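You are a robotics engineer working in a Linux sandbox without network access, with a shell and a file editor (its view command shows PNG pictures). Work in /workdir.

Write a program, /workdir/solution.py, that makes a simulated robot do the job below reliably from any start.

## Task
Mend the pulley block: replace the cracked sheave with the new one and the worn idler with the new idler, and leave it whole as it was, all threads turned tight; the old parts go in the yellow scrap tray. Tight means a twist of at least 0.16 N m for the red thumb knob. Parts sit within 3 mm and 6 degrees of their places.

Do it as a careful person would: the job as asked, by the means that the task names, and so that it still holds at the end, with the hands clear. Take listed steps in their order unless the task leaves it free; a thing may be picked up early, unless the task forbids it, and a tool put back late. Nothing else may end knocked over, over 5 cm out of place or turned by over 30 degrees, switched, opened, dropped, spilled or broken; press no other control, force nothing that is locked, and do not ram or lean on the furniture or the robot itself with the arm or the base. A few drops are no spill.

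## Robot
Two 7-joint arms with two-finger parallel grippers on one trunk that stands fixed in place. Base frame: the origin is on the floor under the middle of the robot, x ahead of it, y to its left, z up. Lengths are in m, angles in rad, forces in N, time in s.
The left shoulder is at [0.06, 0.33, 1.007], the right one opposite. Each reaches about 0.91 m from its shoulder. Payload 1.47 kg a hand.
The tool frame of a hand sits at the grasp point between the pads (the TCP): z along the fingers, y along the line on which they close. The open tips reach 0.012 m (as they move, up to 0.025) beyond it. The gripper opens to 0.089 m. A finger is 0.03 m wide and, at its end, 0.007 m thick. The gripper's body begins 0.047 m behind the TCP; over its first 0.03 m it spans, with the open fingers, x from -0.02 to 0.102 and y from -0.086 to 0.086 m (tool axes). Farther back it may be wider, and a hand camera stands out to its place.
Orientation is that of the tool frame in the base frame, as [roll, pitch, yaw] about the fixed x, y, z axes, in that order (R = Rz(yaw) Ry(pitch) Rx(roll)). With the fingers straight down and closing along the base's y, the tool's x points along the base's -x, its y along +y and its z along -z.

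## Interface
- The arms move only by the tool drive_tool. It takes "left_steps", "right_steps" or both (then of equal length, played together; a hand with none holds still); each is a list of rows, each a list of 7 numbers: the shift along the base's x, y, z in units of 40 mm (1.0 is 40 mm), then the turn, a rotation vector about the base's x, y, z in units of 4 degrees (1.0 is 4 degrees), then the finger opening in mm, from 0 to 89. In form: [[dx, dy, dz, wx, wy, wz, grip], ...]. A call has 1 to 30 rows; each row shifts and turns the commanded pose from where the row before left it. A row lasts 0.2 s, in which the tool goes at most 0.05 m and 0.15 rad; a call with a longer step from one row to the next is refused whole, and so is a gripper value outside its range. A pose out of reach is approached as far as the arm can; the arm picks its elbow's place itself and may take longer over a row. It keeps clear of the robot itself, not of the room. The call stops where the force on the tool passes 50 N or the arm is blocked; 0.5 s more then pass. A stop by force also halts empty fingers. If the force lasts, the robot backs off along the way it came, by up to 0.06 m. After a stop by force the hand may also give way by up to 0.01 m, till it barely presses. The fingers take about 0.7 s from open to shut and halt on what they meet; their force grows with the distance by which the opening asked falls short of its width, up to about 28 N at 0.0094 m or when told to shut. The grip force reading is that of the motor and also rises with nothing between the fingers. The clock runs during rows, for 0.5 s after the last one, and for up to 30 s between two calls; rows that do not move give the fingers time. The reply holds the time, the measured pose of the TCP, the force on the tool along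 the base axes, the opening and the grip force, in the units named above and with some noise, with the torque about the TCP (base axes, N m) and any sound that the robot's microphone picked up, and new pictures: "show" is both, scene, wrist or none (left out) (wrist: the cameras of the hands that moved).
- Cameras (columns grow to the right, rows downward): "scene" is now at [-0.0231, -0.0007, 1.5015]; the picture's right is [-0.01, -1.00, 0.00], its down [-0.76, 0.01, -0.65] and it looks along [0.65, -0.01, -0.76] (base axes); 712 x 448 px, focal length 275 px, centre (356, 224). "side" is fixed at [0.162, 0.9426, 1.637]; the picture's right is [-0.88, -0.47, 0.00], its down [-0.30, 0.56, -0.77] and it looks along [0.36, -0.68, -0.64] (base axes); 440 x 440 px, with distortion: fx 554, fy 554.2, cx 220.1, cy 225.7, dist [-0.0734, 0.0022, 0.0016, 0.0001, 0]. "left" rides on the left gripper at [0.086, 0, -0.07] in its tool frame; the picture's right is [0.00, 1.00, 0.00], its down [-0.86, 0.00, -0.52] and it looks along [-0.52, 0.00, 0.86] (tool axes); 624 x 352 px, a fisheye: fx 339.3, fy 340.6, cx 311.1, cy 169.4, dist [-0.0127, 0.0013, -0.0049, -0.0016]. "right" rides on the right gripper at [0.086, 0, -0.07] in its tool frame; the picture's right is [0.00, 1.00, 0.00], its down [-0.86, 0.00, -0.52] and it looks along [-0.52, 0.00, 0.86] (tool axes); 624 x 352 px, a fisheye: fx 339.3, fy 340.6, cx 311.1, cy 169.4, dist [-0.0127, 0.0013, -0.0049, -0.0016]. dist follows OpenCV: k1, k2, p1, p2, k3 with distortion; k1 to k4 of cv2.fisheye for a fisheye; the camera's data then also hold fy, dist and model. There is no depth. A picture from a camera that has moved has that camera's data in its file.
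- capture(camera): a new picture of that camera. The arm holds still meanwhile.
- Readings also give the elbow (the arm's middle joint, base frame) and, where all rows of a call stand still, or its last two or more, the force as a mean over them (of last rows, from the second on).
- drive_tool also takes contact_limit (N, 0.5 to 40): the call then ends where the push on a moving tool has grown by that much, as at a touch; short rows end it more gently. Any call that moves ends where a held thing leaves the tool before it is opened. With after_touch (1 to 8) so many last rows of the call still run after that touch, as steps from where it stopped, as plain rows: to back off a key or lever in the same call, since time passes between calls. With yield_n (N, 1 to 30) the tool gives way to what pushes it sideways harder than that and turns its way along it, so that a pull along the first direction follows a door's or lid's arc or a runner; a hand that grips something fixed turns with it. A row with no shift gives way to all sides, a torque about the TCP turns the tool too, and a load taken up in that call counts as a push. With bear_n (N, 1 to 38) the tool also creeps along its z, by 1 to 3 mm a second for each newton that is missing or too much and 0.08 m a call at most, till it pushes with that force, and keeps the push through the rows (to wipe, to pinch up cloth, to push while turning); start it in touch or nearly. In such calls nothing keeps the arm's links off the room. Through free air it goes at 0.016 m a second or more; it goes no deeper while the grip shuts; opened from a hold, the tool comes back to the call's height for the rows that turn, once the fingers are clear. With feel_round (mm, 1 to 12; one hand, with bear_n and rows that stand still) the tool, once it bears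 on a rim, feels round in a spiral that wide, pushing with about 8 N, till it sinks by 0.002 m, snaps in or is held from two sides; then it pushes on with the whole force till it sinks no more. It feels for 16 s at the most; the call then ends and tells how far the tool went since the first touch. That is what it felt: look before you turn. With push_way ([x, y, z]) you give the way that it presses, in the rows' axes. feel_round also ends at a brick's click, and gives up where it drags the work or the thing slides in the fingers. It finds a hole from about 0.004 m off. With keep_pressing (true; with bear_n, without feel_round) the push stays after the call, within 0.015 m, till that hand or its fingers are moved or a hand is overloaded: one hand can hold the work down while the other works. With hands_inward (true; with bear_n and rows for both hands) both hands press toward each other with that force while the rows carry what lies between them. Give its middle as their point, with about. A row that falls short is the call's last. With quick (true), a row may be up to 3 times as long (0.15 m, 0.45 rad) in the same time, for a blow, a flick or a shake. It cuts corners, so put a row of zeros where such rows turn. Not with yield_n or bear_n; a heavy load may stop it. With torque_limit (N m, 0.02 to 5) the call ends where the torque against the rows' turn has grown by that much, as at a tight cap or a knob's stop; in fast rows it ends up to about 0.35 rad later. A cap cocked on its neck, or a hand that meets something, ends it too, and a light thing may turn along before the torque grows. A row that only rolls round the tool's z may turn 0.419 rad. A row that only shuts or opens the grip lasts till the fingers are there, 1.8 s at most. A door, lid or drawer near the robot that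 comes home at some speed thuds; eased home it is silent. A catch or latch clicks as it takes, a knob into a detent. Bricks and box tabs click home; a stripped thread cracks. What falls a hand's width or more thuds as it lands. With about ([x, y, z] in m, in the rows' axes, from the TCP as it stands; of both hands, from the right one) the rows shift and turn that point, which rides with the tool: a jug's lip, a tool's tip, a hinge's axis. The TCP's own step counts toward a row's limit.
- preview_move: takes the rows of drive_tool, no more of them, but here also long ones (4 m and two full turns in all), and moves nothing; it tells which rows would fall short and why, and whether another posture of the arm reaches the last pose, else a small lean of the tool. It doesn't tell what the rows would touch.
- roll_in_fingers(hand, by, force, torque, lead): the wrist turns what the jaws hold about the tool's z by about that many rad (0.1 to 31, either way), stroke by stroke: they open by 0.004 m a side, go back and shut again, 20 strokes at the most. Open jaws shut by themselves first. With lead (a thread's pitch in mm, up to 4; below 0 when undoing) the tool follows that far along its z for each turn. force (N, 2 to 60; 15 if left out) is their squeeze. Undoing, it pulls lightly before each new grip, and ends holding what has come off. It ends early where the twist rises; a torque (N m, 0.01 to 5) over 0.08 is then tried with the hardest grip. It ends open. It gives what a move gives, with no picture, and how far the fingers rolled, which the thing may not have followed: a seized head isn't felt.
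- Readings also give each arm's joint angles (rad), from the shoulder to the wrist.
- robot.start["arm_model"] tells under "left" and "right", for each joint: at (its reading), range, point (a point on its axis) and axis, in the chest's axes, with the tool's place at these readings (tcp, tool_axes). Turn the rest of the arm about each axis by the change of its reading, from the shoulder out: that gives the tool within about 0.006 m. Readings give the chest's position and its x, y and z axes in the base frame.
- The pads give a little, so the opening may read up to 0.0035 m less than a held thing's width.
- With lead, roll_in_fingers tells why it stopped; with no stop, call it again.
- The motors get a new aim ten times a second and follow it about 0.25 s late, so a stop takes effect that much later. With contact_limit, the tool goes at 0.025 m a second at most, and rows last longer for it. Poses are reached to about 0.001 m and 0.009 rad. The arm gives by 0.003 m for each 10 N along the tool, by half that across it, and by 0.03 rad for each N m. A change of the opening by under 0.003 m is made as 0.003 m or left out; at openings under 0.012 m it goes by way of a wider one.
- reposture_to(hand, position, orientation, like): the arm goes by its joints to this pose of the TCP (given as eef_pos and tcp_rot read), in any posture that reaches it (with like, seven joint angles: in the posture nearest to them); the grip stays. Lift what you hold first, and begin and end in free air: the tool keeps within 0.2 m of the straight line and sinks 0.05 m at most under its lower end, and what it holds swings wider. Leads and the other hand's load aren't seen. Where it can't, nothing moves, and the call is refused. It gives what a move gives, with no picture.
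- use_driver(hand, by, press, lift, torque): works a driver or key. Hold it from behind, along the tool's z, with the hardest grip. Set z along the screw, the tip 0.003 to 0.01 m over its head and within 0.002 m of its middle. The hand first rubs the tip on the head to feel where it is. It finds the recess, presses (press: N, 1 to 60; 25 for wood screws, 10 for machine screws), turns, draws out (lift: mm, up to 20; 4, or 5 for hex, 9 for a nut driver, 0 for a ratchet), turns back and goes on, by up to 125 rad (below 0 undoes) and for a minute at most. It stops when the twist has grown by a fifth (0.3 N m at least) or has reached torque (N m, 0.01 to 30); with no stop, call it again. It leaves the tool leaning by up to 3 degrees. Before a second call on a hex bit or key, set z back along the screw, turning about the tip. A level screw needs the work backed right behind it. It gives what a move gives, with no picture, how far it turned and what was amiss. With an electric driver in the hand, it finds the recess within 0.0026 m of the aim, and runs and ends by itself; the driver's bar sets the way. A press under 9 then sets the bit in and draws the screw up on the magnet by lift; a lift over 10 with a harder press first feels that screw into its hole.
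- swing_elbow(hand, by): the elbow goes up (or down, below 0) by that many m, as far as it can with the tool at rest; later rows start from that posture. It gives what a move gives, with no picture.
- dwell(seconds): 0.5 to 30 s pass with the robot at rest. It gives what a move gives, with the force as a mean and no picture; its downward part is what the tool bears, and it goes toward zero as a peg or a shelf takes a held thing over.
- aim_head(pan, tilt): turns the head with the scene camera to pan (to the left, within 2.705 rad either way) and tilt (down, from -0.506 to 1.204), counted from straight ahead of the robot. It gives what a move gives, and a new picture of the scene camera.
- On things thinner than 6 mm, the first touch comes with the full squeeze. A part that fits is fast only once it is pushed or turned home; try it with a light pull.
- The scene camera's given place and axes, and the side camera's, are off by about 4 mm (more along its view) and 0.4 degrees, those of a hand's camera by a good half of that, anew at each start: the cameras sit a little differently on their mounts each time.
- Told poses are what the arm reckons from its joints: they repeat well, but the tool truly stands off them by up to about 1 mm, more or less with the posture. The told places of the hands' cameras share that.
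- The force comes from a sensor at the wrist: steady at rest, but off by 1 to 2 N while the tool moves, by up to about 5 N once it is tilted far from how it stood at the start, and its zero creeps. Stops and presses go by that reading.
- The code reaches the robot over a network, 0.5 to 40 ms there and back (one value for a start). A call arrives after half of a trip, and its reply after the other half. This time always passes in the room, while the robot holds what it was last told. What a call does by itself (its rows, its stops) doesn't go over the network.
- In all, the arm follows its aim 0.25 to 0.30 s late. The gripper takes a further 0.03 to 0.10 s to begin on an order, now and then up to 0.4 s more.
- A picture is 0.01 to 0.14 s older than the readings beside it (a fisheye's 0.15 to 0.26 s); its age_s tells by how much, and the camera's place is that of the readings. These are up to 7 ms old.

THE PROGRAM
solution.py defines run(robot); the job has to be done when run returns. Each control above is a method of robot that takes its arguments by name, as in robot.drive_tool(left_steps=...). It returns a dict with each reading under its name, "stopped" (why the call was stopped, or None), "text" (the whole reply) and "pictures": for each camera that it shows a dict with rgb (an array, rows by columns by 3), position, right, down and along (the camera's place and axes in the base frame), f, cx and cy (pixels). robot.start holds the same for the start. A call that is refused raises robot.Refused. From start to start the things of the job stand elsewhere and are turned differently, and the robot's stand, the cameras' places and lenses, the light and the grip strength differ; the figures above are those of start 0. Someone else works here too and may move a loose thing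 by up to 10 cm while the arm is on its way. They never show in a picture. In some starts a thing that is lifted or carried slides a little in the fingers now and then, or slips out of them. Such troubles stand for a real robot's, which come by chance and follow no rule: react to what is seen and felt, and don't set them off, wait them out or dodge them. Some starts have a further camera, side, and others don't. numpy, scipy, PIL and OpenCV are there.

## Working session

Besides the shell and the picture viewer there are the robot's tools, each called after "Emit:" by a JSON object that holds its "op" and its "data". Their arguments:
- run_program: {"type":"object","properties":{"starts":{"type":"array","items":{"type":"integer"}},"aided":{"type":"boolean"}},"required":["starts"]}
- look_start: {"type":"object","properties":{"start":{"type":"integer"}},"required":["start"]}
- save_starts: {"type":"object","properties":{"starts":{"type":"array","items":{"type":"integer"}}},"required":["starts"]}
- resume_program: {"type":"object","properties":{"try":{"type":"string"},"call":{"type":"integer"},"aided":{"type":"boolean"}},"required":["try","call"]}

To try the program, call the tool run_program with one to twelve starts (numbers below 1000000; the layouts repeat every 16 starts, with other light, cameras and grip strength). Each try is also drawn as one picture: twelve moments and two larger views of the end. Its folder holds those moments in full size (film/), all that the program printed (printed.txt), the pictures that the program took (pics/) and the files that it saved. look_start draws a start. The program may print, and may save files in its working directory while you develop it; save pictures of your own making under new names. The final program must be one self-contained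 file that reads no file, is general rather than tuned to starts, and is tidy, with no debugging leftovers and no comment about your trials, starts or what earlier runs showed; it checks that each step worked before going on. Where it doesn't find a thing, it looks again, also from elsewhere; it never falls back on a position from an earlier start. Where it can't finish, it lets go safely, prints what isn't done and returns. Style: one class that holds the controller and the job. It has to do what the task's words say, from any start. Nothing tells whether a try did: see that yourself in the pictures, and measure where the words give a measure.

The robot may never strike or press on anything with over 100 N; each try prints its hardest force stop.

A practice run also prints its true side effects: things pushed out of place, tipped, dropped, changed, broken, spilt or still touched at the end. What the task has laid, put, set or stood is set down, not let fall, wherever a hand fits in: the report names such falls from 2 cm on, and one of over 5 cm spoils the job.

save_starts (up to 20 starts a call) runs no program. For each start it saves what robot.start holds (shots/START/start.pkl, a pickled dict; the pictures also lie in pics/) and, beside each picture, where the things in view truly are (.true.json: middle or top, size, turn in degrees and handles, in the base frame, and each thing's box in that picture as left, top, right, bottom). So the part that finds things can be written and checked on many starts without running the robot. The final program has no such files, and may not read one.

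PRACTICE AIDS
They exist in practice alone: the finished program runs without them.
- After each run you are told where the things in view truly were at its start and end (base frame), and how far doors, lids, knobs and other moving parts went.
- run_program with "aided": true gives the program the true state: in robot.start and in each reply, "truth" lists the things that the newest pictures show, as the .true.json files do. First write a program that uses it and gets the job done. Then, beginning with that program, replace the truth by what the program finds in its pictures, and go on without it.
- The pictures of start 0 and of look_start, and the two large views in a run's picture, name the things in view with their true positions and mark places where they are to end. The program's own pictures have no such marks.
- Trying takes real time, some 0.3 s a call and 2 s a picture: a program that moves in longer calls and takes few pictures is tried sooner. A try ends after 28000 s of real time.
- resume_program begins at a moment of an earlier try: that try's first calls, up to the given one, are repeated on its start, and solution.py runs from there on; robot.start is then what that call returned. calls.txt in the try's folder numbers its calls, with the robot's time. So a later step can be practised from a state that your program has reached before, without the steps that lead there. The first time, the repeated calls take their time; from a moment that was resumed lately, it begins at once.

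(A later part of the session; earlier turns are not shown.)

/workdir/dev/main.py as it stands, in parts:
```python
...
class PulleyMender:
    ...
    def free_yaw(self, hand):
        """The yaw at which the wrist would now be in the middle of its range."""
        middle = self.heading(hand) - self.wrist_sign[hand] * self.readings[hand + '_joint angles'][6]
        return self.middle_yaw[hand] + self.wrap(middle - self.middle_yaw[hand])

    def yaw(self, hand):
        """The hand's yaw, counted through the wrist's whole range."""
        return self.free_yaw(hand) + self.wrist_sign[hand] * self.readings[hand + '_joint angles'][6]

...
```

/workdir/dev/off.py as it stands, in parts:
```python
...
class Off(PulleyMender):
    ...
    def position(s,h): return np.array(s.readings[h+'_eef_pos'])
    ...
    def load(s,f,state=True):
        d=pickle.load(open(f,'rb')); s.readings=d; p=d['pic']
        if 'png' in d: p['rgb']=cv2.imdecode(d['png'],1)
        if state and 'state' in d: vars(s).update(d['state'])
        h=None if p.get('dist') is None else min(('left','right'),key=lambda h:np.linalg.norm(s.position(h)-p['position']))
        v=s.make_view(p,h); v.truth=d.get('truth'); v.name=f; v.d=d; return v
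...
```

```bash
cd /workdir && cat dev/p6_hand.py dev/p7_fit.py dev/p8_job.py
```

```text
    # ------------------------------------------------------------------ taking and putting

    def grip_place(self, part, yaw, lean):
        return self.pose_of(part)[:3] - self.attitude(yaw, lean) @ self.grip_offset(part, lean)

    def grasp(self, hand, part, lean):
        """Shut the fingers on a part. Tells whether it is between them."""
        pose, free_force = self.pose_of(part), self.force(hand)
        self.set_jaws(hand, 0.0)
        if abs(self.width(hand) + 0.001 - 2 * self.KINDS[part.kind][0]) > 0.004:
            self.set_jaws(hand, self.opening_for(part))
            return False
        offset = (pose[:3] - self.position(hand)) @ self.rotation(hand)
        self.held = SimpleNamespace(hand=hand, part=part, lean=lean, width=self.width(hand), offset=offset * [1, 0, 1],
                                    turn=pose[5] - self.yaw(hand), score=0.0, free_force=free_force)
        part.where = 'hand'
        return True

    def release(self, where):
        """Open the fingers where they are and go up."""
        hand, part = self.held.hand, self.held.part
        part.pose = self.pose_of(part)
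        part.where, part.tilted, self.held = where, False, None
        self.set_jaws(hand, self.opening_for(part) - 0.002)
        self.rise(hand, self.travel_height())

    def pick(self, part, goal):
        """Take a part off its pin or the board. Tells whether it can go straight to its goal."""
        for _ in range(8):
            plan = self.plan_pick(part, goal)
            hand = plan.hand
            self.jaws[hand] = self.opening_for(part) + 0.01 * part.tilted
            self.travel(hand, self.grip_place(part, plan.yaw, plan.lean), plan.yaw, plan.lean)
            view = self.look(hand)
            self.follow_parts(view, but=part)
            if part.where == 'pin':
                self.follow_plate(view)
            elif not self.approach(part, plan, view):
                continue
            if self.close_in(part, plan):
                self.held.score = self.measure_held(self.look(hand))[1]
                self.lift_off(hand, part)
                return plan.direct
        raise Unfinished(f'the {part.kind} cannot be gripped')

    def approach(self, part, plan, view):
        """Go down to just over a loose part, as long as it stays where the plan has it."""
        tilted = part.tilted
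        for near in (False, True):
            pose = self.locate(self.look(plan.hand) if near else view, part)
            if pose is None:
                self.search(part, plan.hand)
                return False
            if self.note(part, pose) > 0.012 or part.tilted > tilted:
                return False
            if part.kind in self.PERIODS:
                yaws = self.yaws_for(plan.hand, part, part.pose)
                plan.yaw = yaws[np.argmin(abs(yaws - plan.yaw))]
            if not near:
                above = self.KINDS[part.kind][2] + 0.012 + 0.01 * part.tilted
                self.go(plan.hand, self.grip_place(part, plan.yaw, plan.lean) + [0, 0, above], plan.yaw, plan.lean, still=2)
        return True

    def close_in(self, part, plan):
        """Feel the way down round a part and grip it."""
        hand = plan.hand
        place = self.grip_place(part, plan.yaw, plan.lean)
        above = self.KINDS[part.kind][2] + 0.006 + 0.01 * part.tilted
        self.go(hand, place + [0, 0, above], plan.yaw, plan.lean, tolerance=0.001)
        if self.lower(hand, self.position(hand)[2] - place[2], 4.0, 0.004):
            if self.position(hand)[2] > place[2] + 0.004:
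                return False
            self.shift(hand, [0, 0, 0.001])
        return self.grasp(hand, part, plan.lean)

    def lift_off(self, hand, part):
        """Lift the held part, with care while it is on its pin."""
        for _ in range(5):
            pose = self.pose_of(part)
            rest = self.plate[2] + self.PIN_TOP + 0.004 - pose[2]
            on_pin = min(np.linalg.norm((pose - self.on_plate(side, 0))[:2]) for side in (1, 0, -1)) < 0.006
            if rest < 0.001 or not on_pin or not self.shift(hand, [0, 0, rest], 0.005, contact_limit=6.0):
                return self.rise(hand, self.travel_height())
            self.shift(hand, [0, 0, -0.002], still=2)
            self.give_way(hand)
        raise Unfinished(f'the {part.kind} is stuck on its pin')

    def give_way(self, hand):
        """Move a little the way the held part is being pushed sideways."""
        push = (self.force(hand) - self.held.free_force)[:2]
        self.shift(hand, [*np.clip(0.00025 * push, -0.001, 0.001), 0])

    def carry_place(self, pose, yaw):
        """Where the TCP has to be for the held part to be at a pose."""
        return pose[:3] - self.attitude(yaw, self.held.lean) @ self.held.offset

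    def set_down(self, pose, yaw, where):
        """Lower the held part till it rests at a pose, and let go. Tells whether the way was free."""
        hand, part = self.held.hand, self.held.part
        place = self.carry_place(pose, yaw)
        self.go(hand, place + [0, 0, 0.03], yaw, self.held.lean)
        touched = self.lower(hand, 0.018, step=0.005) or self.lower(hand, 0.018)
        if not touched or self.position(hand)[2] - place[2] > 0.007 + 0.015 * part.tilted:
            return False
        self.release(where)
        part.pose[2] = pose[2]
        return True

    def park(self, part):
        """Put the held part on a free bit of the board."""
        hand, shunned = self.held.hand, []
        for _ in range(6):
            pose, yaw = self.parking_spot(part, shunned)
            self.travel(hand, self.carry_place(pose, yaw), yaw, self.held.lean)
            if self.follow_parts(self.look(hand), but=part):
                continue
            if self.set_down(pose, yaw, 'loose'):
                return
            shunned.append((part.kind, pose))
        raise Unfinished(f'the {part.kind} cannot be put down')

    def follow_tray(self, view):
        """Measure the tray. Tells whether it was seen."""
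        pose, score = self.pinpoint(view, 'tray', self.tray, 0.006, 0.05)
        if score < 0.6:
            for spot in self.candidates(view, 'tray', self.tray, 0.13, 2):
                pose, score = max((pose, score), self.pinpoint(view, 'tray', spot, 0.003, 0.03), key=lambda fit: fit[1])
        if score < 0.45:
            return False
        pose[5] = self.tray[5] + self.wrap(pose[5] - self.tray[5], np.pi / 2)
        for part in self.parts:
            if part.where == 'tray':
                inside = self.own_axes(self.tray, part.pose) * np.exp(1j * pose[5])
                part.pose[:2] = pose[:2] + [inside.real, inside.imag]
        self.tray = pose
        return True

    def scrap(self, part):
        """Lay the held old wheel in the tray."""
        hand, lean, sure = self.held.hand, self.held.lean, False
        for attempt in range(6):
            cost, pose, yaw = self.best_delivery(hand, part, 'tray', lean, self.held.turn)
            if not np.isfinite(cost):
                return self.park(part)
            self.travel(hand, self.carry_place(pose, yaw), yaw, lean)
            if sure and self.set_down(pose, yaw, 'tray'):
                return
            self.rise(hand, self.travel_height())
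            sure = self.follow_tray(self.look(hand))
            if not sure and attempt:
                self.park(part)
                self.tray[:2] = (self.bench_spots(next(self.overviews()), 'tray') or [self.tray])[0][:2]
                return

    # ------------------------------------------------------------------ pins and threads

    def fit(self, part, fussy):
        """Put the held part on its pin; if it won't go, or (when fussy) has slid, park it for a new grip."""
        hand, lean = self.held.hand, self.held.lean
        cost, seat, yaw = self.best_delivery(hand, part, 'pin', lean, self.held.turn)
        if part.kind == 'knob':
            yaw = self.middle_yaw[hand] + self.STROKE / 2
        if np.isfinite(cost):
            self.travel(hand, self.carry_place(seat, yaw), yaw, lean)
            for _ in range(2):
                view = self.look(hand)
                self.follow_plate(view)
                slid, score = self.measure_held(view)
                if fussy and (slid > 0.002 or score < self.held.score - 0.25):
                    break
                if self.thread_on(part, yaw):
                    return self.screw_down(part) if part.kind == 'knob' else self.release('pin')
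                self.go(hand, [*self.position(hand)[:2], self.travel_height()], still=2)
        self.park(part)

    def thread_on(self, part, yaw):
        """Lower the held part over its pin, trying round about if it lands on top. Tells whether it went on."""
        hand, lean = self.held.hand, self.held.lean
        seat = self.seat(part)
        if part.kind == 'bar':
            yaw += self.wrap(seat[5] - self.held.turn - yaw)
        top = self.carry_place(np.r_[seat[:2], self.plate[2] + self.PIN_TOP], yaw)
        spacing = 0.0012 if part.kind in ('knob', 'bar') else 0.002
        ring = np.exp(1j * (yaw + np.array([0, 3, 1, 4, 2, 5]) * np.pi / 3))
        for offset in spacing * np.r_[0, ring, 1.8j * ring]:
            self.go(hand, top + [offset.real, offset.imag, 0.004], yaw, lean, tolerance=0.0003)
            self.held.free_force = self.force(hand)
            touched = self.lower(hand, 0.012)
            sunk = top[2] - self.position(hand)[2]
            if part.kind == 'knob':
                if touched and sunk > 0.0022 and self.start_thread(hand):
                    return True
                self.rise(hand, top[2] + 0.006)
                self.go(hand, yaw=yaw)
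            elif not touched:
                return self.slide_home(part)
            else:
                self.shift(hand, [0, 0, max(sunk, 0) + 0.003])
        return False

    def slide_home(self, part):
        """Slide the held part down its pin to its seat. Tells whether it got there."""
        hand = self.held.hand
        for limit in (3.0, 4.0, 5.0, 6.0, 7.0):
            rest = self.pose_of(part)[2] - self.seat(part)[2]
            if rest < 0.008 or not self.lower(hand, rest - 0.004, limit, 0.005):
                self.lower(hand, 0.01, limit)
            if self.pose_of(part)[2] - self.seat(part)[2] < 0.003:
                return True
            self.give_way(hand)
        self.lift_off(hand, part)
        return False

    def holds_on_thread(self, hand):
        """Pull lightly at the held knob. Tells whether the thread keeps it."""
        self.shift(hand, [0, 0, 0.0035], still=2)
        return self.force(hand)[2] < self.held.free_force[2] - 1.8

    def start_thread(self, hand):
        """Turn the knob that sits on its stud, pressing lightly. Tells whether the thread took it."""
        axis = self.pose_of(self.held.part)
        self.shift(hand, [0, 0, -0.002], still=1)
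        self.roll(hand, -self.STROKE, axis, -self.STROKE_LEAD)
        self.shift(hand, [0, 0, 0.0015])
        return self.holds_on_thread(hand)

    def knob_stance(self, hand, knob, yaw):
        """The yaw next to the given one with a lobe facing a jaw, and the TCP's place for gripping so."""
        yaw += self.wrap(knob.pose[5] + np.pi / 2 - yaw, np.pi / 5)
        lobe = 0.001 * np.sign(np.cos(5 * (yaw + np.pi / 2 - knob.pose[5])))
        place = self.grip_place(knob, yaw, 0.0) + lobe * self.attitude(yaw)[:, 1]
        return yaw, place + [0, 0, knob.raised]

    def regrip_knob(self, hand, knob, direction):
        """With open fingers, wind the wrist back and grip the knob for a stroke in that direction."""
        yaw, place = self.knob_stance(hand, knob, self.free_yaw(hand) - direction * self.STROKE / 2)
        self.go(hand, place, yaw, 0.0, tolerance=0.0005)
        if not self.grasp(hand, knob, 0.0):
            raise Unfinished('a knob is not on its stud')
        self.held.offset = (self.seat(knob)[:3] + [0, 0, knob.raised] - self.position(hand)) @ self.rotation(hand)

    def ungrip_knob(self, hand, knob):
        knob.pose = self.pose_of(knob)
        knob.where, self.held = 'pin', None
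        self.set_jaws(hand, self.opening_for(knob))

    def over_knob(self, hand, knob, yaw):
        """Look at a knob on its stud and put the open fingers round it."""
        self.jaws[hand] = self.opening_for(knob)
        self.travel(hand, self.seat(knob), yaw)
        view = self.look(hand)
        self.follow_plate(view)
        pose, score = self.pinpoint(view, 'knob', self.seat(knob) + [0, 0, knob.raised, 0, 0, 0], 0.004, 0.63)
        if score < 0.4:
            raise Unfinished('a knob is not on its stud')
        knob.pose = pose
        yaw, place = self.knob_stance(hand, knob, yaw)
        self.go(hand, place + [0, 0, 0.024], yaw, 0.0)
        if self.lower(hand, 0.023, 4.0, 0.005):
            raise Unfinished('the fingers do not go round a knob')

    def unscrew(self, knob):
        """Turn a knob off its stud and lift it."""
        hand = self.nearest_hand(self.seat(knob))
        self.over_knob(hand, knob, self.middle_yaw[hand] - self.STROKE / 2)
        for _ in range(20):
            self.regrip_knob(hand, knob, 1)
            self.roll(hand, self.STROKE, self.seat(knob), self.STROKE_LEAD)
            knob.raised = min(knob.raised + self.STROKE_LEAD, 0.007)
            if not self.holds_on_thread(hand):
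                return self.lift_off(hand, knob)
            self.ungrip_knob(hand, knob)
        raise Unfinished('a knob does not come off')

    def screw_down(self, knob):
        """Run the started knob down its thread and tighten it."""
        hand = self.held.hand
        knob.raised = 0.006
        for _ in range(20):
            self.ungrip_knob(hand, knob)
            self.regrip_knob(hand, knob, -1)
            if self.roll(hand, -self.STROKE, self.seat(knob), -self.STROKE_LEAD, torque_limit=0.07):
                self.ungrip_knob(hand, knob)
                self.regrip_knob(hand, knob, -0.5)
                if self.roll(hand, -0.9, self.seat(knob), step=0.04, torque_limit=self.TIGHT):
                    self.ungrip_knob(hand, knob)
                    knob.raised = 0.0
                    return self.rise(hand, self.travel_height())
            knob.raised = max(knob.raised - self.STROKE_LEAD, 0.0)
        raise Unfinished('a knob does not get tight')

    # ------------------------------------------------------------------ the job

    def transfer(self, part, goal):
        """Bring a part to the board, the tray or its pin, whatever happens on the way."""
        for attempt in range(8):
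            try:
                if part.kind == 'knob' and part.where == 'pin':
                    self.unscrew(part)
                    self.park(part)
                elif not self.pick(part, goal) or goal == 'board':
                    self.park(part)
                elif goal == 'tray':
                    self.scrap(part)
                else:
                    self.fit(part, fussy=attempt < 3)
            except Slipped:
                self.recover(part)
                continue
            if part.where == {'board': 'loose'}.get(goal, goal):
                return
        raise Unfinished(f'the {part.kind} does not get to the {goal}')

    def recover(self, part):
        """Find a part that has slipped out of the fingers."""
        hand = self.held.hand
        part.pose = self.pose_of(part)
        part.where, self.held = 'loose', None
        self.rise(hand, self.travel_height())
        self.set_jaws(hand, 0.089)
        self.search(part, hand)

    def tell_wheels_apart(self, hand):
        """See which pin carries the large wheel."""
        self.travel(hand, self.plate, self.middle_yaw[hand])
        view = self.look(hand)
        self.follow_plate(view)
        wheels = [part for part in self.parts if part.kind.endswith(('sheave', 'idler'))]
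        scores = [sum(self.pinpoint(view, part.kind, self.on_plate(way * part.side, self.SEATS['sheave']))[1]
                      for part in wheels if part.where == 'pin') for way in (1, -1)]
        if scores[1] > scores[0]:
            for part in wheels:
                part.side = -part.side

    def named(self, *kinds):
        return [part for kind in kinds for part in self.parts if part.kind == kind]

    def mend(self):
        self.survey()
        main = self.nearest_hand(self.plate)
        self.calibrate(main, first=True)
        self.calibrate(self.HANDS[main == self.HANDS[0]], first=False)
        for part in self.named('knob', 'bar'):
            self.transfer(part, 'board')
        self.tell_wheels_apart(self.busy)
        for part in self.named('spacer'):
            self.transfer(part, 'board')
        for part in self.named('old idler', 'old sheave'):
            self.transfer(part, 'tray')
            part.done = True
        for part in self.named('new idler', 'new sheave', 'spacer', 'bar', 'knob'):
            self.transfer(part, 'pin')
            part.done = True

    def let_go(self):
        """Put down what is in hand."""
        try:
            if self.held:
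                self.lift_off(self.held.hand, self.held.part)
                self.park(self.held.part)
        except (Unfinished, Slipped, self.robot.Refused):
            if self.held:
                self.release('loose')

    def work(self):
        try:
            self.mend()
            print('The pulley block is mended.')
        except (Unfinished, self.robot.Refused) as reason:
            left = [part.kind for part in self.parts if not part.done] or ['everything']
            print(f'Stopped: {reason}. Not done: {", ".join(left)}.')
            self.let_go()
        for hand in self.HANDS:
            self.rest(hand)


def run(robot):
    PulleyMender(robot).work()
```

```bash
cd /workdir && cat dev/dbg.py dev/build.sh dev/off.py dev/see.py && ls runs
```

```text
# ---------------- development logging (not part of the final program)
import pickle, traceback, functools
np.set_printoptions(precision=1, suppress=True, linewidth=200)
TN={'knob':'red thumb knob','spacer':'brass spacer','bar':'cover bar','tray':'yellow scrap tray','old sheave':'cracked sheave','old idler':'worn idler','plate':'pulley bracket'}
LOG=open('log.txt','w',buffering=1)
def L(*a): print(*a,file=LOG)
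class Spy:
    def __init__(s,r): s.r=r; s.start=r.start; s.Refused=r.Refused; s.n=0; s.truth=r.start.get('truth')
    def __getattr__(s,name):
        def f(**k):
            rep=getattr(s.r,name)(**k); s.n+=1
            if rep.get('truth'): s.truth=rep['truth']
            if name=='drive_tool':
                h='left' if 'left_steps' in k else 'right'; rows=np.array(k[h+'_steps']); t=rows.sum(0)
                ex=' | '.join(l for l in rep['text'].split('\n') if not l.startswith(('left_','right_','time','chest','head','left joints','right joints')))
                L(f"    #{s.n} t{rep['time']:.0f} {h[0]} n{len(rows)} d{t[:3]*40} w{t[5]*4:.0f} g{rows[-1,6]:.0f}",*[f'{a[:3]}={b}' for a,b in k.items() if 'steps' not in a],'->',np.array(rep[h+'_eef_pos'])*1e3,'F',np.array(rep[h+'_force']),'Tz',rep[h+'_ft_torque'][2],'W%.1f'%(rep[h+'_grip_width']*1e3),'j7 %.2f'%rep[h+'_joint angles'][6],ex[:110])
            return rep
        return f
class Dbg(PulleyMender):
    def look(s,cam):
        rep=s.robot.capture(camera=cam); pic=rep['pictures'][cam]
        d={k:v for k,v in s.readings.items() if k not in('pictures','arm_model')}; d['truth']=rep.get('truth')
        d['pic']={k:v for k,v in pic.items() if k!='rgb'}; d['png']=cv2.imencode('.png',pic['rgb'])[1]
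        d['state']={k:v for k,v in vars(s).items() if k not in('robot','readings')}; d['stack']=[f.name for f in traceback.extract_stack()[-5:-1] if f.name!='w']
        pickle.dump(d,open(f'snap_{s.robot.n:04d}.pkl','wb')); L(f'    #{s.robot.n} look',cam,d['stack'][-1])
        return s.make_view(pic,cam if cam in s.HANDS else None)
    def err(s,kind,pose):
        ts=[t for t in s.robot.truth or [] if t['name']==TN.get(kind,kind)]
        if pose is None: return 'None'
        if not ts: return f'{kind} at {pose[:3]*1e3} rpy{np.degrees(pose[3:])}'
        t=min(ts,key=lambda t:np.linalg.norm(np.array(t['centre'])-pose[:3]))
        return f"{kind} at {pose[:3]*1e3} rpy{np.degrees(pose[3:])} ERR {(pose[:3]-np.r_[t['centre'][:2],t['foot_top_z'][0]])*1e3} tyaw {t['yaw']+90} tilt {t['tilt']}"
def wrap(name,after=None,before=True):
    g=getattr(PulleyMender,name)
    def w(s,*a,**k):
        args=[getattr(x,'kind',None) or (x if isinstance(x,(str,bool)) else '') for x in a]
        if before: L(('== ' if name=='transfer' else '  ')+name,*args,f"t{s.readings['time']:.0f}")
        try: r=g(s,*a,**k)
        except Exception as e: L('  !!',name,repr(e)); raise
        if after: L('  >',name,after(s,r,*a))
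        return r
    setattr(Dbg,name,w)
for n in 'transfer pick park scrap fit unscrew screw_down recover search lift_off release'.split(): wrap(n)
wrap('survey',lambda s,r:[s.err('plate',s.plate),s.err('tray',s.tray)]+[s.err(p.kind,p.pose) for p in s.parts[-2:]])
wrap('calibrate',lambda s,r,h:(s.err('plate',s.plate),s.lens[h]*1e3))
wrap('meet_block',lambda s,r,*a:s.err('plate',s.plate))
wrap('follow_plate',lambda s,r,v:s.err('plate',s.plate)+' score %.2f'%s.agreement(v,'plate',s.plate[None])[0],False)
wrap('follow_tray',lambda s,r,v:(r,s.err('tray',s.tray)),False)
wrap('locate',lambda s,r,v,p,*a:p.kind+' None' if r is None else s.err(p.kind,r)+' score %.2f'%s.agreement(v,p.kind,r[None])[0],False)
wrap('measure_held',lambda s,r,v:s.err(s.held.part.kind,s.pose_of(s.held.part))+' moved %.1f score %.2f'%(r[0]*1e3,r[1])+f' off {s.held.offset*1e3}',False)
wrap('plan_pick',lambda s,r,*a:f'{r.hand} lean {r.lean} yaw {np.degrees(r.yaw):.0f} cost {r.cost:.2f} direct {r.direct}',False)
wrap('parking_spot',lambda s,r,*a:f'{(r[0]-s.plate)[:2]*1e3} turn {np.degrees(r[0][5]):.0f} yaw {np.degrees(r[1]):.0f}',False)
for n in 'thread_on slide_home start_thread holds_on_thread set_down close_in'.split(): wrap(n,lambda s,r,*a:r,False)
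def run(robot):
    m=Dbg(Spy(robot))
    try: m.work()
    except Exception: L(traceback.format_exc()); print(traceback.format_exc()[-600:])
    L('END t',m.readings['time'])
cd /workdir; cat dev/p[0-9]_*.py > dev/main.py; if [ "$1" = final ]; then cp dev/main.py solution.py; else cat dev/main.py dev/dbg.py > solution.py; fi; python -m py_compile solution.py && wc -l dev/main.py; python -m pyflakes dev/main.py 2>/dev/null
# offline harness
import os,pickle,glob,numpy as np,cv2,time
np.set_printoptions(precision=2,suppress=True,linewidth=220)
src=''.join(open(f).read() for f in sorted(glob.glob('/workdir/dev/p[0-9]_*.py')))
exec(src)
class Off(PulleyMender):
    def __init__(s): s.lens={'left':np.zeros(10),'right':np.zeros(10)}; s.readings={}
    def position(s,h): return np.array(s.readings[h+'_eef_pos'])
    def rotation(s,h): return Rotation.from_euler('xyz',s.readings[h+'_tcp_rot']).as_matrix()
    def width(s,h): return s.readings[h+'_grip_width']
    def finger_reach(s,w): return np.interp(w*1000,[0,10,20,34,46,58,70,89],[24.4,25.1,25.3,24.7,23.2,21.4,18.7,12.1])/1000
    def load(s,f,state=True):
        d=pickle.load(open(f,'rb')); s.readings=d; p=d['pic']
        if 'png' in d: p['rgb']=cv2.imdecode(d['png'],1)
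        if state and 'state' in d: vars(s).update(d['state'])
        h=None if p.get('dist') is None else min(('left','right'),key=lambda h:np.linalg.norm(s.position(h)-p['position']))
        v=s.make_view(p,h); v.truth=d.get('truth'); v.name=f; v.d=d; return v
    def draw(s,v,items,sc=2):
        im=cv2.resize(np.clip(v.rgb,0,255).astype(np.uint8)[...,::-1],None,fx=sc,fy=sc,interpolation=cv2.INTER_CUBIC)
        for k,p in items:
            _,px,n,seen,_=s.edges(v,k,np.array(p,float)[None])
            for q,o in zip(px[0],seen[0]): cv2.circle(im,tuple(int(t) for t in np.round(((q+.5)*sc-.5)*16)),12,(0,255,255) if o else (255,0,255),-1,cv2.LINE_AA,4)
        cv2.putText(im,'/'.join(v.name.split('/')[-2:]),(4,14),0,0.45,(0,255,255),1)
        return im
def grid(ims,cols,out='pics/m.png'):
    H=max(i.shape[0] for i in ims);W=max(i.shape[1] for i in ims)
    ims=[cv2.copyMakeBorder(i,0,H-i.shape[0],0,W-i.shape[1],0) for i in ims]
    while len(ims)%cols: ims.append(np.zeros_like(ims[0]))
    cv2.imwrite(out,np.vstack([np.hstack(ims[r:r+cols]) for r in range(0,len(ims),cols)]))
def true(v,name,near=None):
    ts=[t for t in v.truth if t['name']==name]
    if not ts: return None
    near=v.tcp[:2] if near is None else near
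    t=min(ts,key=lambda t:np.hypot(*(np.array(t['centre'][:2])-near)))
    return np.r_[t['centre'][:2],t['foot_top_z'][0],0,0,np.radians(t['yaw']+90)]
# see.py run cols scale call... : snapshots with the program's beliefs drawn
from off import *
import sys
m=Off(); ims=[]
for c in sys.argv[4:]:
    run,c=c.split(':') if ':' in c else (sys.argv[1],c)
    v=m.load(f'runs/{run}/snap_{int(c):04d}.pkl'); items=[]
    if m.held: items=[(m.held.part.kind,m.pose_of(m.held.part))]
    ims.append(m.draw(v,items,float(sys.argv[3])))
    if m.held and v.truth:
        print(c,[(t['name'],t['centre'],t['tilt'],t['foot_top_z']) for t in v.truth if np.linalg.norm(np.array(t.get('centre',0))-items[0][1][:3])<0.025],items[0][1][:3]*1e3)
grid(ims,int(sys.argv[2]))
002_start1
003_start1
004_start1
005_start1
006_start1
007_start1
008_start1
009_start1
010_start13
010_start15
010_start3
010_start6
011_start1
011_start15
011_start3
011_start6
```

```bash
cd /workdir && python - <<'E'
import pickle,numpy as np
np.set_printoptions(precision=3,suppress=True,linewidth=200)
s=pickle.load(open('shots/1/start.pkl','rb'))
for h in('left','right'):
    a=s['arm_model'][h]
    for k,v in a.items(): print(h,k,np.array(v).tolist())
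for i in range(16):
    s=pickle.load(open(f'shots/{i}/start.pkl','rb'))
    print(i,np.array(s['left_joint angles']),np.array(s['right_joint angles']),np.array(s['left_eef_pos']),np.array(s['right_eef_pos']))
E
grep -v '^    #' runs/011_start3/log.txt | cut -c1-160 | tail -12; tail -5 runs/011_start3/calls.txt | cut -c1-300
```

```text
left at [0.65136, -0.35954, -0.25429, 2.02406, -0.08919, 1.4666, -2.71992]
left range [[-3.05433, 3.05433], [-2.02458, 2.05949], [-3.05433, 3.05433], [-0.05236, 3.15905], [-3.05433, 3.05433], [-1.65806, 3.10669], [-3.05433, 3.05433]]
left point [[0.06, 0.33, 0.0], [0.06, 0.33, 0.0], [-0.022, 0.3925, 0.2743], [0.0238, 0.3742, 0.2921], [0.3447, 0.2377, 0.3334], [0.3447, 0.2377, 0.3334], [0.4141, 0.2066, 0.2364]]
left axis [[0.0, 0.0, -1.0], [0.6062, 0.7953, 0.0], [0.2799, -0.2133, -0.936], [0.3995, 0.9125, -0.0885], [-0.9074, 0.4073, 0.1037], [0.4095, 0.9123, 0.0001], [-0.0003, 0.0, 1.0]]
left slides [False, False, False, False, False, False, False]
left tcp [0.4141, 0.2066, 0.0866]
left tool_axes [[-1.0, 0.0003, -0.0003], [0.0003, 1.0, 0.0], [0.0003, 0.0, -1.0]]
right at [1.4762, -0.43127, -0.86115, 1.99945, -0.32498, 1.43763, -2.43735]
right range [[-3.05433, 3.05433], [-2.02458, 2.05949], [-3.05433, 3.05433], [-0.05236, 3.15905], [-3.05433, 3.05433], [-1.65806, 3.10669], [-3.05433, 3.05433]]
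right point [[0.06, -0.33, 0.0], [0.06, -0.33, 0.0], [0.0484, -0.4519, 0.2662], [0.091, -0.4247, 0.2805], [0.3726, -0.2169, 0.3088], [0.3726, -0.2169, 0.3088], [0.4306, -0.1673, 0.212]]
right axis [[0.0, 0.0, 1.0], [-0.9955, 0.0945, 0.0], [-0.0395, -0.4161, 0.9085], [-0.5836, 0.7476, 0.317], [0.7541, 0.6438, -0.1298], [-0.6492, 0.7606, 0.0004], [0.002, 0.0022, -1.0]]
right slides [False, False, False, False, False, False, False]
right tcp [0.4309, -0.167, 0.0622]
right tool_axes [[-1.0, -0.0022, -0.002], [-0.0023, 1.0, 0.0022], [0.002, 0.0022, -1.0]]
0 [ 1.145 -0.51  -0.745  2.075 -0.34   1.463 -2.635] [ 1.497 -0.394 -0.892  2.016 -0.311  1.388 -2.438] [0.431 0.262 1.071] [ 0.435 -0.157  1.054]
1 [ 0.651 -0.36  -0.255  2.025 -0.089  1.466 -2.719] [ 1.477 -0.431 -0.86   2.    -0.325  1.438 -2.436] [0.414 0.207 1.093] [ 0.431 -0.167  1.069]
2 [ 0.937 -0.41  -0.297  2.096 -0.117  1.443 -2.463] [ 1.368 -0.616 -0.805  2.164 -0.435  1.445 -2.416] [0.367 0.136 1.081] [ 0.409 -0.218  1.047]
3 [ 0.899 -0.316 -0.236  1.913 -0.073  1.534 -2.466] [ 1.358 -0.641 -0.805  2.197 -0.45   1.436 -2.412] [0.375 0.112 1.119] [ 0.405 -0.223  1.04 ]
4 [ 0.67  -0.265 -0.026  1.965 -0.007  1.442 -2.496] [ 1.216 -0.449 -1.03   2.063 -0.391  1.339 -2.812] [0.381 0.091 1.09 ] [ 0.479 -0.332  1.027]
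5 [ 0.672 -0.316 -0.251  2.037 -0.079  1.41  -2.698] [ 1.573 -0.737 -0.916  1.932 -0.567  1.691 -2.414] [0.423 0.189 1.076] [ 0.434 -0.262  1.105]
6 [ 1.454 -0.696 -0.822  2.119 -0.49   1.543 -2.363] [ 0.808 -0.251 -0.134  1.974 -0.033  1.417 -2.461] [0.404 0.225 1.067] [ 0.382 -0.084  1.081]
7 [ 1.026 -0.628 -0.548  2.049 -0.312  1.644 -2.597] [ 0.826 -0.295 -0.169  1.937 -0.049  1.494 -2.475] [0.378 0.268 1.122] [ 0.378 -0.103  1.107]
8 [ 1.059 -0.506 -0.393  2.033 -0.188  1.583 -2.431] [ 1.583 -0.822 -1.019  2.114 -0.672  1.548 -2.375] [0.355 0.166 1.12 ] [ 0.443 -0.269  1.033]
9 [ 0.663 -0.363 -0.269  2.129 -0.096  1.365 -2.712] [ 1.023 -0.452 -0.368  2.086 -0.159  1.48  -2.436] [0.415 0.204 1.057] [ 0.364 -0.146  1.091]
10 [ 0.953 -0.414 -0.307  2.087 -0.124  1.45  -2.457] [ 1.438 -0.431 -0.885  2.157 -0.346  1.285 -2.438] [0.367 0.136 1.084] [ 0.43  -0.173  1.014]
11 [ 1.454 -0.787 -0.773  2.082 -0.524  1.667 -2.344] [ 0.812 -0.297 -0.162  1.92  -0.047  1.517 -2.48 ] [0.391 0.248 1.094] [ 0.377 -0.106  1.114]
12 [ 0.695 -0.255 -0.246  2.047 -0.063  1.342 -2.67 ] [ 1.094 -0.442 -0.408  1.983 -0.171  1.567 -2.417] [0.432 0.166 1.054] [ 0.364 -0.145  1.121]
13 [ 0.902 -0.159 -0.391  2.049 -0.065  1.241 -2.608] [ 1.412 -0.517 -0.852  2.159 -0.389  1.356 -2.424] [0.444 0.129 1.019] [ 0.421 -0.192  1.03 ]
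14 [ 1.456 -0.738 -0.794  2.087 -0.503  1.616 -2.354] [ 0.995 -0.333 -0.319  2.07  -0.105  1.391 -2.433] [0.398 0.236 1.085] [ 0.376 -0.108  1.068]
15 [ 1.07  -0.438 -0.401  2.114 -0.169  1.435 -2.417] [ 1.014 -0.424 -0.353  2.039 -0.141  1.506 -2.443] [0.367 0.137 1.076] [ 0.365 -0.14   1.102]
  > holds_on_thread False
  lift_off right knob t162
  park knob t164
  > parking_spot [-61.2 156.2] turn 0 yaw 10
  !! park Unfinished('the right hand cannot get to [0.6 0.1 0.9]')
  !! transfer Unfinished('the right hand cannot get to [0.6 0.1 0.9]')
  lift_off right knob t167
  park knob t167
  > parking_spot [-61.2 156.2] turn 0 yaw 10
  !! park Unfinished('the right hand cannot get to [0.6 0.1 0.9]')
  release loose t170
END t 174.7
115 168.5 s drive_tool
116 169.2 s drive_tool
117 170.0 s drive_tool
118 170.9 s drive_tool
119 174.7 s drive_tool
```

```bash
cd /workdir && python - <<'E'
import pickle,numpy as np,glob
np.set_printoptions(precision=2,suppress=True,linewidth=200)
for r in ('011_start15','011_start3'):
  for f in sorted(glob.glob(f'runs/{r}/snap_*.pkl'))[:34:1 if r=='011_start3' else 2]:
    d=pickle.load(open(f,'rb'))
    print(f[-8:-4],*[f"{np.array(d[h+'_eef_pos'])} {np.array(d[h+'_joint angles'])} el{np.array(d[h+'_elbow'])}" for h in('left','right')])
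E
```

```text
0003 [0.29 0.46 1.05] [ 0.75 -1.18 -0.68  2.38 -0.64  1.79 -2.85] el[-0.1   0.53  1.16] [ 0.29 -0.46  1.05] [ 0.76 -1.18 -0.69  2.37 -0.64  1.79 -2.85] el[-0.1  -0.53  1.16]
0013 [0.29 0.46 1.05] [ 0.75 -1.18 -0.68  2.38 -0.64  1.79 -2.85] el[-0.1   0.53  1.16] [0.52 0.02 0.88] [ 1.4   0.64 -0.94  1.69  0.58  1.1  -1.73] el[ 0.14 -0.14  1.22]
0020 [0.29 0.46 1.05] [ 0.75 -1.18 -0.68  2.38 -0.64  1.79 -2.85] el[-0.1   0.53  1.16] [ 0.52 -0.08  0.88] [ 1.63  0.89 -1.43  1.88  0.93  1.27  0.49] el[ 0.1  -0.1   1.19]
0027 [ 0.52 -0.03  0.97] [ 1.26  0.5  -0.77  1.52  0.36  1.27 -2.78] el[0.15 0.18 1.25] [ 0.29 -0.46  1.05] [ 1.84  0.9  -2.64  2.42  0.39  1.56  0.81] el[ 0.03 -0.13  1.23]
0034 [ 0.52 -0.03  0.93] [ 1.51  0.74 -1.17  1.57  0.7   1.3  -0.49] el[0.12 0.12 1.21] [ 0.29 -0.46  1.05] [ 1.84  0.9  -2.64  2.42  0.39  1.56  0.81] el[ 0.03 -0.13  1.23]
0041 [ 0.52 -0.03  0.9 ] [ 1.59  1.05 -1.44  1.58  1.05  1.45  1.85] el[0.11 0.07 1.15] [ 0.29 -0.46  1.05] [ 1.84  0.9  -2.64  2.42  0.39  1.56  0.81] el[ 0.03 -0.13  1.23]
0108 [0.52 0.13 0.9 ] [ 1.62  0.91 -1.54  1.95  0.96  1.33  1.69] el[0.1  0.1  1.19] [ 0.29 -0.46  1.05] [ 1.84  0.9  -2.64  2.42  0.39  1.56  0.81] el[ 0.03 -0.13  1.23]
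0181 [0.29 0.46 1.05] [ 1.87  0.89 -2.65  2.42  0.37  1.55  0.96] el[0.03 0.13 1.23] [ 0.63 -0.07  0.9 ] [ 1.02  0.79 -0.89  1.39  0.62  1.25 -2.  ] el[ 0.22 -0.15  1.19]
0192 [0.29 0.46 1.05] [ 1.87  0.89 -2.65  2.42  0.37  1.55  0.96] el[0.03 0.13 1.23] [ 0.52 -0.03  0.85] [ 1.45  0.67 -1.03  1.83  0.67  1.04 -1.42] el[ 0.13 -0.14  1.22]
0203 [0.29 0.46 1.05] [ 1.87  0.89 -2.65  2.42  0.37  1.55  0.96] el[0.03 0.13 1.23] [ 0.52 -0.03  0.9 ] [ 1.55  0.7  -1.22  1.78  0.72  1.18 -0.59] el[ 0.11 -0.13  1.22]
0210 [0.29 0.46 1.05] [ 1.87  0.89 -2.65  2.42  0.37  1.55  0.96] el[0.03 0.13 1.23] [0.52 0.02 0.84] [ 1.46  0.79 -1.04  1.71  0.76  1.1  -0.87] el[ 0.13 -0.11  1.19]
0221 [0.29 0.46 1.05] [ 1.87  0.89 -2.65  2.42  0.37  1.55  0.96] el[0.03 0.13 1.23] [ 0.52 -0.08  0.9 ] [ 1.54  0.57 -1.21  1.9   0.61  1.1  -0.96] el[ 0.11 -0.16  1.24]
0229 [0.29 0.46 1.05] [ 1.87  0.89 -2.65  2.42  0.37  1.55  0.96] el[0.03 0.13 1.23] [ 0.54 -0.17  0.9 ] [ 1.5   0.6  -1.35  1.99  0.66  1.11 -0.67] el[ 0.12 -0.16  1.24]
0240 [0.29 0.46 1.05] [ 1.87  0.89 -2.65  2.42  0.37  1.55  0.96] el[0.03 0.13 1.23] [ 0.52 -0.08  0.82] [ 1.43  0.66 -1.05  1.96  0.72  0.94 -1.03] el[ 0.13 -0.14  1.22]
0250 [0.29 0.46 1.05] [ 1.87  0.89 -2.65  2.42  0.37  1.55  0.96] el[0.03 0.13 1.23] [ 0.51 -0.26  0.9 ] [ 1.57  0.26 -1.46  2.2   0.32  0.94 -1.31] el[ 0.11 -0.25  1.29]
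0262 [0.29 0.46 1.05] [ 1.87  0.89 -2.65  2.42  0.37  1.55  0.96] el[0.03 0.13 1.23] [ 0.51 -0.26  0.9 ] [ 1.53  0.22 -1.42  2.2   0.27  0.93 -1.28] el[ 0.11 -0.26  1.29]
0274 [0.29 0.46 1.05] [ 1.87  0.89 -2.65  2.42  0.37  1.55  0.96] el[0.03 0.13 1.23] [ 0.51 -0.26  0.9 ] [ 1.52  0.17 -1.39  2.21  0.22  0.91 -1.22] el[ 0.12 -0.27  1.29]
0003 [0.29 0.46 1.05] [ 0.75 -1.17 -0.68  2.37 -0.64  1.79 -2.85] el[-0.1   0.53  1.16] [ 0.29 -0.46  1.05] [ 0.87 -1.26 -0.7   2.36 -0.69  1.87 -2.77] el[-0.09 -0.55  1.14]
0005 [0.29 0.46 1.05] [ 0.75 -1.17 -0.68  2.37 -0.64  1.79 -2.85] el[-0.1   0.53  1.16] [ 0.68 -0.08  0.97] [ 3.06 -1.02 -1.96  0.87 -0.92  1.67 -2.52] el[ 0.32 -0.3   1.14]
0013 [0.29 0.46 1.05] [ 0.75 -1.17 -0.68  2.37 -0.64  1.79 -2.85] el[-0.1   0.53  1.16] [ 0.67 -0.04  0.88] [ 3.06 -1.2  -1.85  0.98 -1.11  1.55 -1.19] el[ 0.34 -0.3   1.1 ]
0017 [0.29 0.46 1.05] [ 0.75 -1.17 -0.68  2.37 -0.64  1.79 -2.85] el[-0.1   0.53  1.16] [ 0.67 -0.08  0.93] [ 2.92 -1.25 -1.58  1.04 -1.29  1.72  0.1 ] el[ 0.34 -0.34  1.1 ]
0020 [0.29 0.46 1.05] [ 0.75 -1.17 -0.68  2.37 -0.64  1.79 -2.85] el[-0.1   0.53  1.16] [ 0.67 -0.13  0.88] [ 2.74 -1.26 -1.64  1.25 -1.26  1.6   1.41] el[ 0.34 -0.39  1.09]
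0024 [0.29 0.46 1.05] [ 0.75 -1.17 -0.68  2.37 -0.64  1.79 -2.85] el[-0.1   0.53  1.16] [ 0.67 -0.08  0.9 ] [ 2.9  -1.21 -1.72  1.1  -1.18  1.61  2.61] el[ 0.34 -0.34  1.1 ]
0027 [ 0.62 -0.04  0.97] [ 0.92  0.89 -0.74  0.87  0.55  1.53 -2.8 ] el[0.24 0.15 1.16] [ 0.29 -0.46  1.05] [ 1.19 -1.51 -0.67  2.32 -0.82  2.13  2.39] el[-0.02 -0.61  1.07]
0030 [ 0.66 -0.02  0.88] [ 0.88  1.06 -0.82  0.86  0.7   1.44 -1.69] el[0.26 0.14 1.12] [ 0.29 -0.46  1.05] [ 1.19 -1.51 -0.67  2.32 -0.82  2.13  2.39] el[-0.02 -0.61  1.07]
0034 [ 0.63 -0.05  0.93] [ 0.97  1.06 -1.    0.81  0.83  1.56 -0.36] el[0.25 0.13 1.12] [ 0.29 -0.46  1.05] [ 1.19 -1.51 -0.67  2.32 -0.82  2.13  2.39] el[-0.02 -0.61  1.07]
0037 [ 0.62 -0.09  0.88] [ 1.03  1.18 -1.09  0.79  0.96  1.54  0.96] el[0.24 0.11 1.1 ] [ 0.29 -0.46  1.05] [ 1.19 -1.51 -0.67  2.32 -0.82  2.13  2.39] el[-0.02 -0.61  1.07]
0041 [ 0.63 -0.06  0.9 ] [ 1.01  1.18 -1.19  0.82  1.04  1.58  2.09] el[0.25 0.12 1.1 ] [ 0.29 -0.46  1.05] [ 1.19 -1.51 -0.67  2.32 -0.82  2.13  2.39] el[-0.02 -0.61  1.07]
0044 [0.29 0.46 1.05] [ 1.9   0.88 -2.66  2.42  0.35  1.54  0.89] el[0.02 0.14 1.23] [ 0.67 -0.03  0.9 ] [ 3.06 -1.23 -1.75  0.96 -1.19  1.63  2.64] el[ 0.34 -0.3   1.1 ]
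```

```bash
cd /workdir && cat > dev/t10.py <<'E'
from off import *
import sys
m=Off()
for r in sys.argv[1:]:
  for f in sorted(glob.glob(f'runs/{r}/snap_*.pkl'))[1:60:2]:
    v=m.load(f); h=v.hand
    if not h: continue
    print(f[-8:-4],h[0],m.position(h),np.array(m.readings[h+'_joint angles']),'mid %.2f free %.2f yaw %.2f'%(m.middle_yaw[h],m.free_yaw(h),m.yaw(h)))
E
cd dev && sed -i 's#runs/{r}#/workdir/runs/{r}#' t10.py && python t10.py 011_start1 011_start6 | cut -c1-130
```

```text
0005 l [0.53 0.07 0.96] [ 1.26  0.33 -0.86  1.76  0.27  1.17 -2.6 ] mid 2.72 free 2.82 yaw 0.22
0017 l [0.52 0.07 0.93] [ 1.59  0.61 -1.31  1.83  0.64  1.2  -0.35] mid 2.72 free 3.06 yaw 2.72
0024 l [0.52 0.07 0.9 ] [ 1.64  1.03 -1.55  1.83  1.05  1.42  1.93] mid 2.72 free 3.29 yaw 5.22
0030 r [0.52 0.12 0.88] [ 1.39  0.93 -1.01  1.3   0.78  1.32 -1.62] mid -2.44 free -2.76 yaw -1.14
0037 r [0.52 0.02 0.88] [ 1.6   1.06 -1.42  1.62  1.06  1.42  0.64] mid -2.44 free -3.09 yaw -3.73
0045 l [0.52 0.12 0.9 ] [ 2.57 -0.4  -2.04  1.99 -0.42  1.   -2.2 ] mid 2.72 free 2.41 yaw 0.21
0117 l [0.52 0.02 0.9 ] [ 2.69 -1.11 -1.59  1.71 -1.12  1.49 -1.69] mid 2.72 free 1.90 yaw 0.21
0188 l [0.52 0.07 0.9 ] [ 2.6  -0.65 -1.88  1.87 -0.69  1.15  2.55] mid 2.72 free 2.16 yaw 4.71
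0199 l [0.63 0.24 0.94] [ 2.33 -0.95 -1.68  1.58 -0.95  1.48  0.29] mid 2.72 free 2.44 yaw 2.72
0204 l [0.6  0.2  0.82] [ 2.5  -0.81 -2.07  1.81 -0.82  1.05  2.33] mid 2.72 free 2.39 yaw 4.72
0211 l [0.63 0.26 0.9 ] [ 2.4  -0.76 -2.    1.65 -0.73  1.23  2.14] mid 2.72 free 2.57 yaw 4.71
0221 l [0.52 0.12 0.9 ] [ 2.37 -1.   -1.56  1.93 -1.03  1.39  0.07] mid 2.72 free 2.03 yaw 2.10
0229 l [0.48 0.29 0.9 ] [ 1.77 -1.09 -1.36  2.23 -1.06  1.44 -0.17] mid 2.72 free 2.26 yaw 2.09
0241 l [0.52 0.02 0.84] [ 2.71 -1.06 -1.75  1.78 -1.09  1.31  0.18] mid 2.72 free 1.91 yaw 2.09
0005 l [0.67 0.12 0.97] [ 2.89 -0.96 -1.93  1.07 -0.87  1.6  -2.57] mid 2.36 free 2.43 yaw -0.14
0017 l [0.67 0.12 0.93] [ 2.96 -0.82 -2.28  1.21 -0.61  1.36 -0.16] mid 2.36 free 2.51 yaw 2.36
0024 l [0.67 0.12 0.9 ] [ 2.94 -0.85 -2.29  1.26 -0.63  1.3   2.37] mid 2.36 free 2.50 yaw 4.86
0030 r [0.6  0.11 0.88] [ 1.03  1.07 -0.83  0.85  0.72  1.44 -1.55] mid -2.46 free -2.71 yaw -1.16
0037 r [0.64 0.05 0.88] [ 0.97  1.17 -1.08  0.8   0.95  1.53  0.9 ] mid -2.46 free -2.86 yaw -3.75
0045 l [0.67 0.17 0.9 ] [ 2.78 -0.85 -2.18  1.35 -0.69  1.3  -2.67] mid 2.36 free 2.52 yaw -0.15
0108 l [0.72 0.28 0.9 ] [ 2.76 -0.92 -2.3   1.12 -0.65  1.36  2.12] mid 2.36 free 2.77 yaw 4.89
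0181 l [0.7  0.35 0.9 ] [ 2.46 -0.93 -2.06  1.31 -0.81  1.35  1.95] mid 2.36 free 2.77 yaw 4.72
0192 l [0.67 0.12 0.85] [ 2.85 -1.   -2.1   1.3  -0.85  1.3   2.33] mid 2.36 free 2.39 yaw 4.72
0204 l [0.67 0.12 0.9 ] [ 2.79 -1.11 -1.82  1.23 -1.05  1.51  0.03] mid 2.36 free 2.34 yaw 2.37
0210 l [0.67 0.17 0.84] [ 2.65 -1.18 -1.82  1.37 -1.12  1.42 -0.26] mid 2.36 free 2.35 yaw 2.09
0221 l [0.67 0.07 0.9 ] [ 2.93 -1.14 -1.84  1.1  -1.06  1.54 -0.21] mid 2.36 free 2.32 yaw 2.10
0229 l [ 0.6  -0.02  0.9 ] [ 3.01 -1.1  -1.81  1.26 -1.05  1.5   0.  ] mid 2.36 free 2.09 yaw 2.09
0240 l [0.67 0.07 0.82] [ 2.7  -1.23 -1.83  1.44 -1.16  1.18 -0.13] mid 2.36 free 2.23 yaw 2.10
```

```bash
cd /workdir && grep -n -B7 -A2 -i "left the\|slipped\|leaves" runs/011_start1/log.txt | cut -c1-250 | head -40; grep -c "lift_off" runs/011_start*/log.txt; grep -i "left the\|fell\|thud\|slid" runs/011_start15/log.txt | cut -c1-300
```

```text
246-    #192 look left pick
247-  > measure_held bar at [520.5  68.3 826. ] rpy[0.  0.  0.1] ERR [-0.5 -0.7  0. ] tyaw 0.0 tilt 0 moved 0.4 score 0.62 off [-0.4  0.1 26.9]
248-  lift_off left bar t294
249-    #193 t295 l n5 d[ 0.  0. 24.] w0 g0 con=6.0 -> [521.   68.9 877.7] F [-0.3  0.4 -1. ] Tz -0.01 W34.0 j7 2.56 
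250-    #194 t296 l n1 d[ 0.   0.  19.3] w-0 g0 -> [520.6  68.9 896. ] F [-0.2  0.2 -0.7] Tz -0.01 W34.0 j7 2.54 
251-  park bar t296
252-  > parking_spot [113.2 191.2] turn -0 yaw 269
253:    #195 t298 l n9 d[112.6 191.4   1. ] w-0 g0 -> [624.4 244.7 896.9] F [-0.1  0.5  0.3] Tz 0.01 W0.0 j7 2.17 stopped in row 6 (left hand): the held thing left the tool; the commanded pose is now the measured one
254:  !! park Slipped()
255-  recover bar t298
256-    #196 t299 l n1 d[0. 0. 0.] w0 g89 -> [624.4 244.8 897.2] F [-0.2  0.6  0.4] Tz -0.01 W88.8 j7 2.17 
runs/011_start1/log.txt:7
runs/011_start15/log.txt:10
runs/011_start3/log.txt:2
runs/011_start6/log.txt:7
    #275 t391 r n3 d[-0.5 -1.5 -0.5] w0 g59 -> [ 507.9 -259.6  897.1] F [ 0.1  0.2 -0.3] Tz 0.01 W59.2 j7 -1.23 heard: thud
    #303 t422 r n10 d[ 113.8 -246.7    0.3] w0 g0 -> [ 494.  -196.7  897.6] F [ 0.2 -0.2 -0.1] Tz 0.0 W0.0 j7 -2.22 heard: thud | stopped in row 5 (right hand): the held thing left the tool; the commanded pose is now the measu
    #332 t460 r n1 d[ 0.   0.  22.4] w0 g0 -> [518.8  14.8 884.8] F [-0.1  0.3 -0.1] Tz 0.0 W0.0 j7 -0.13 stopped in row 1 (right hand): the held thing left the tool; the commanded pose is now the measured one
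```

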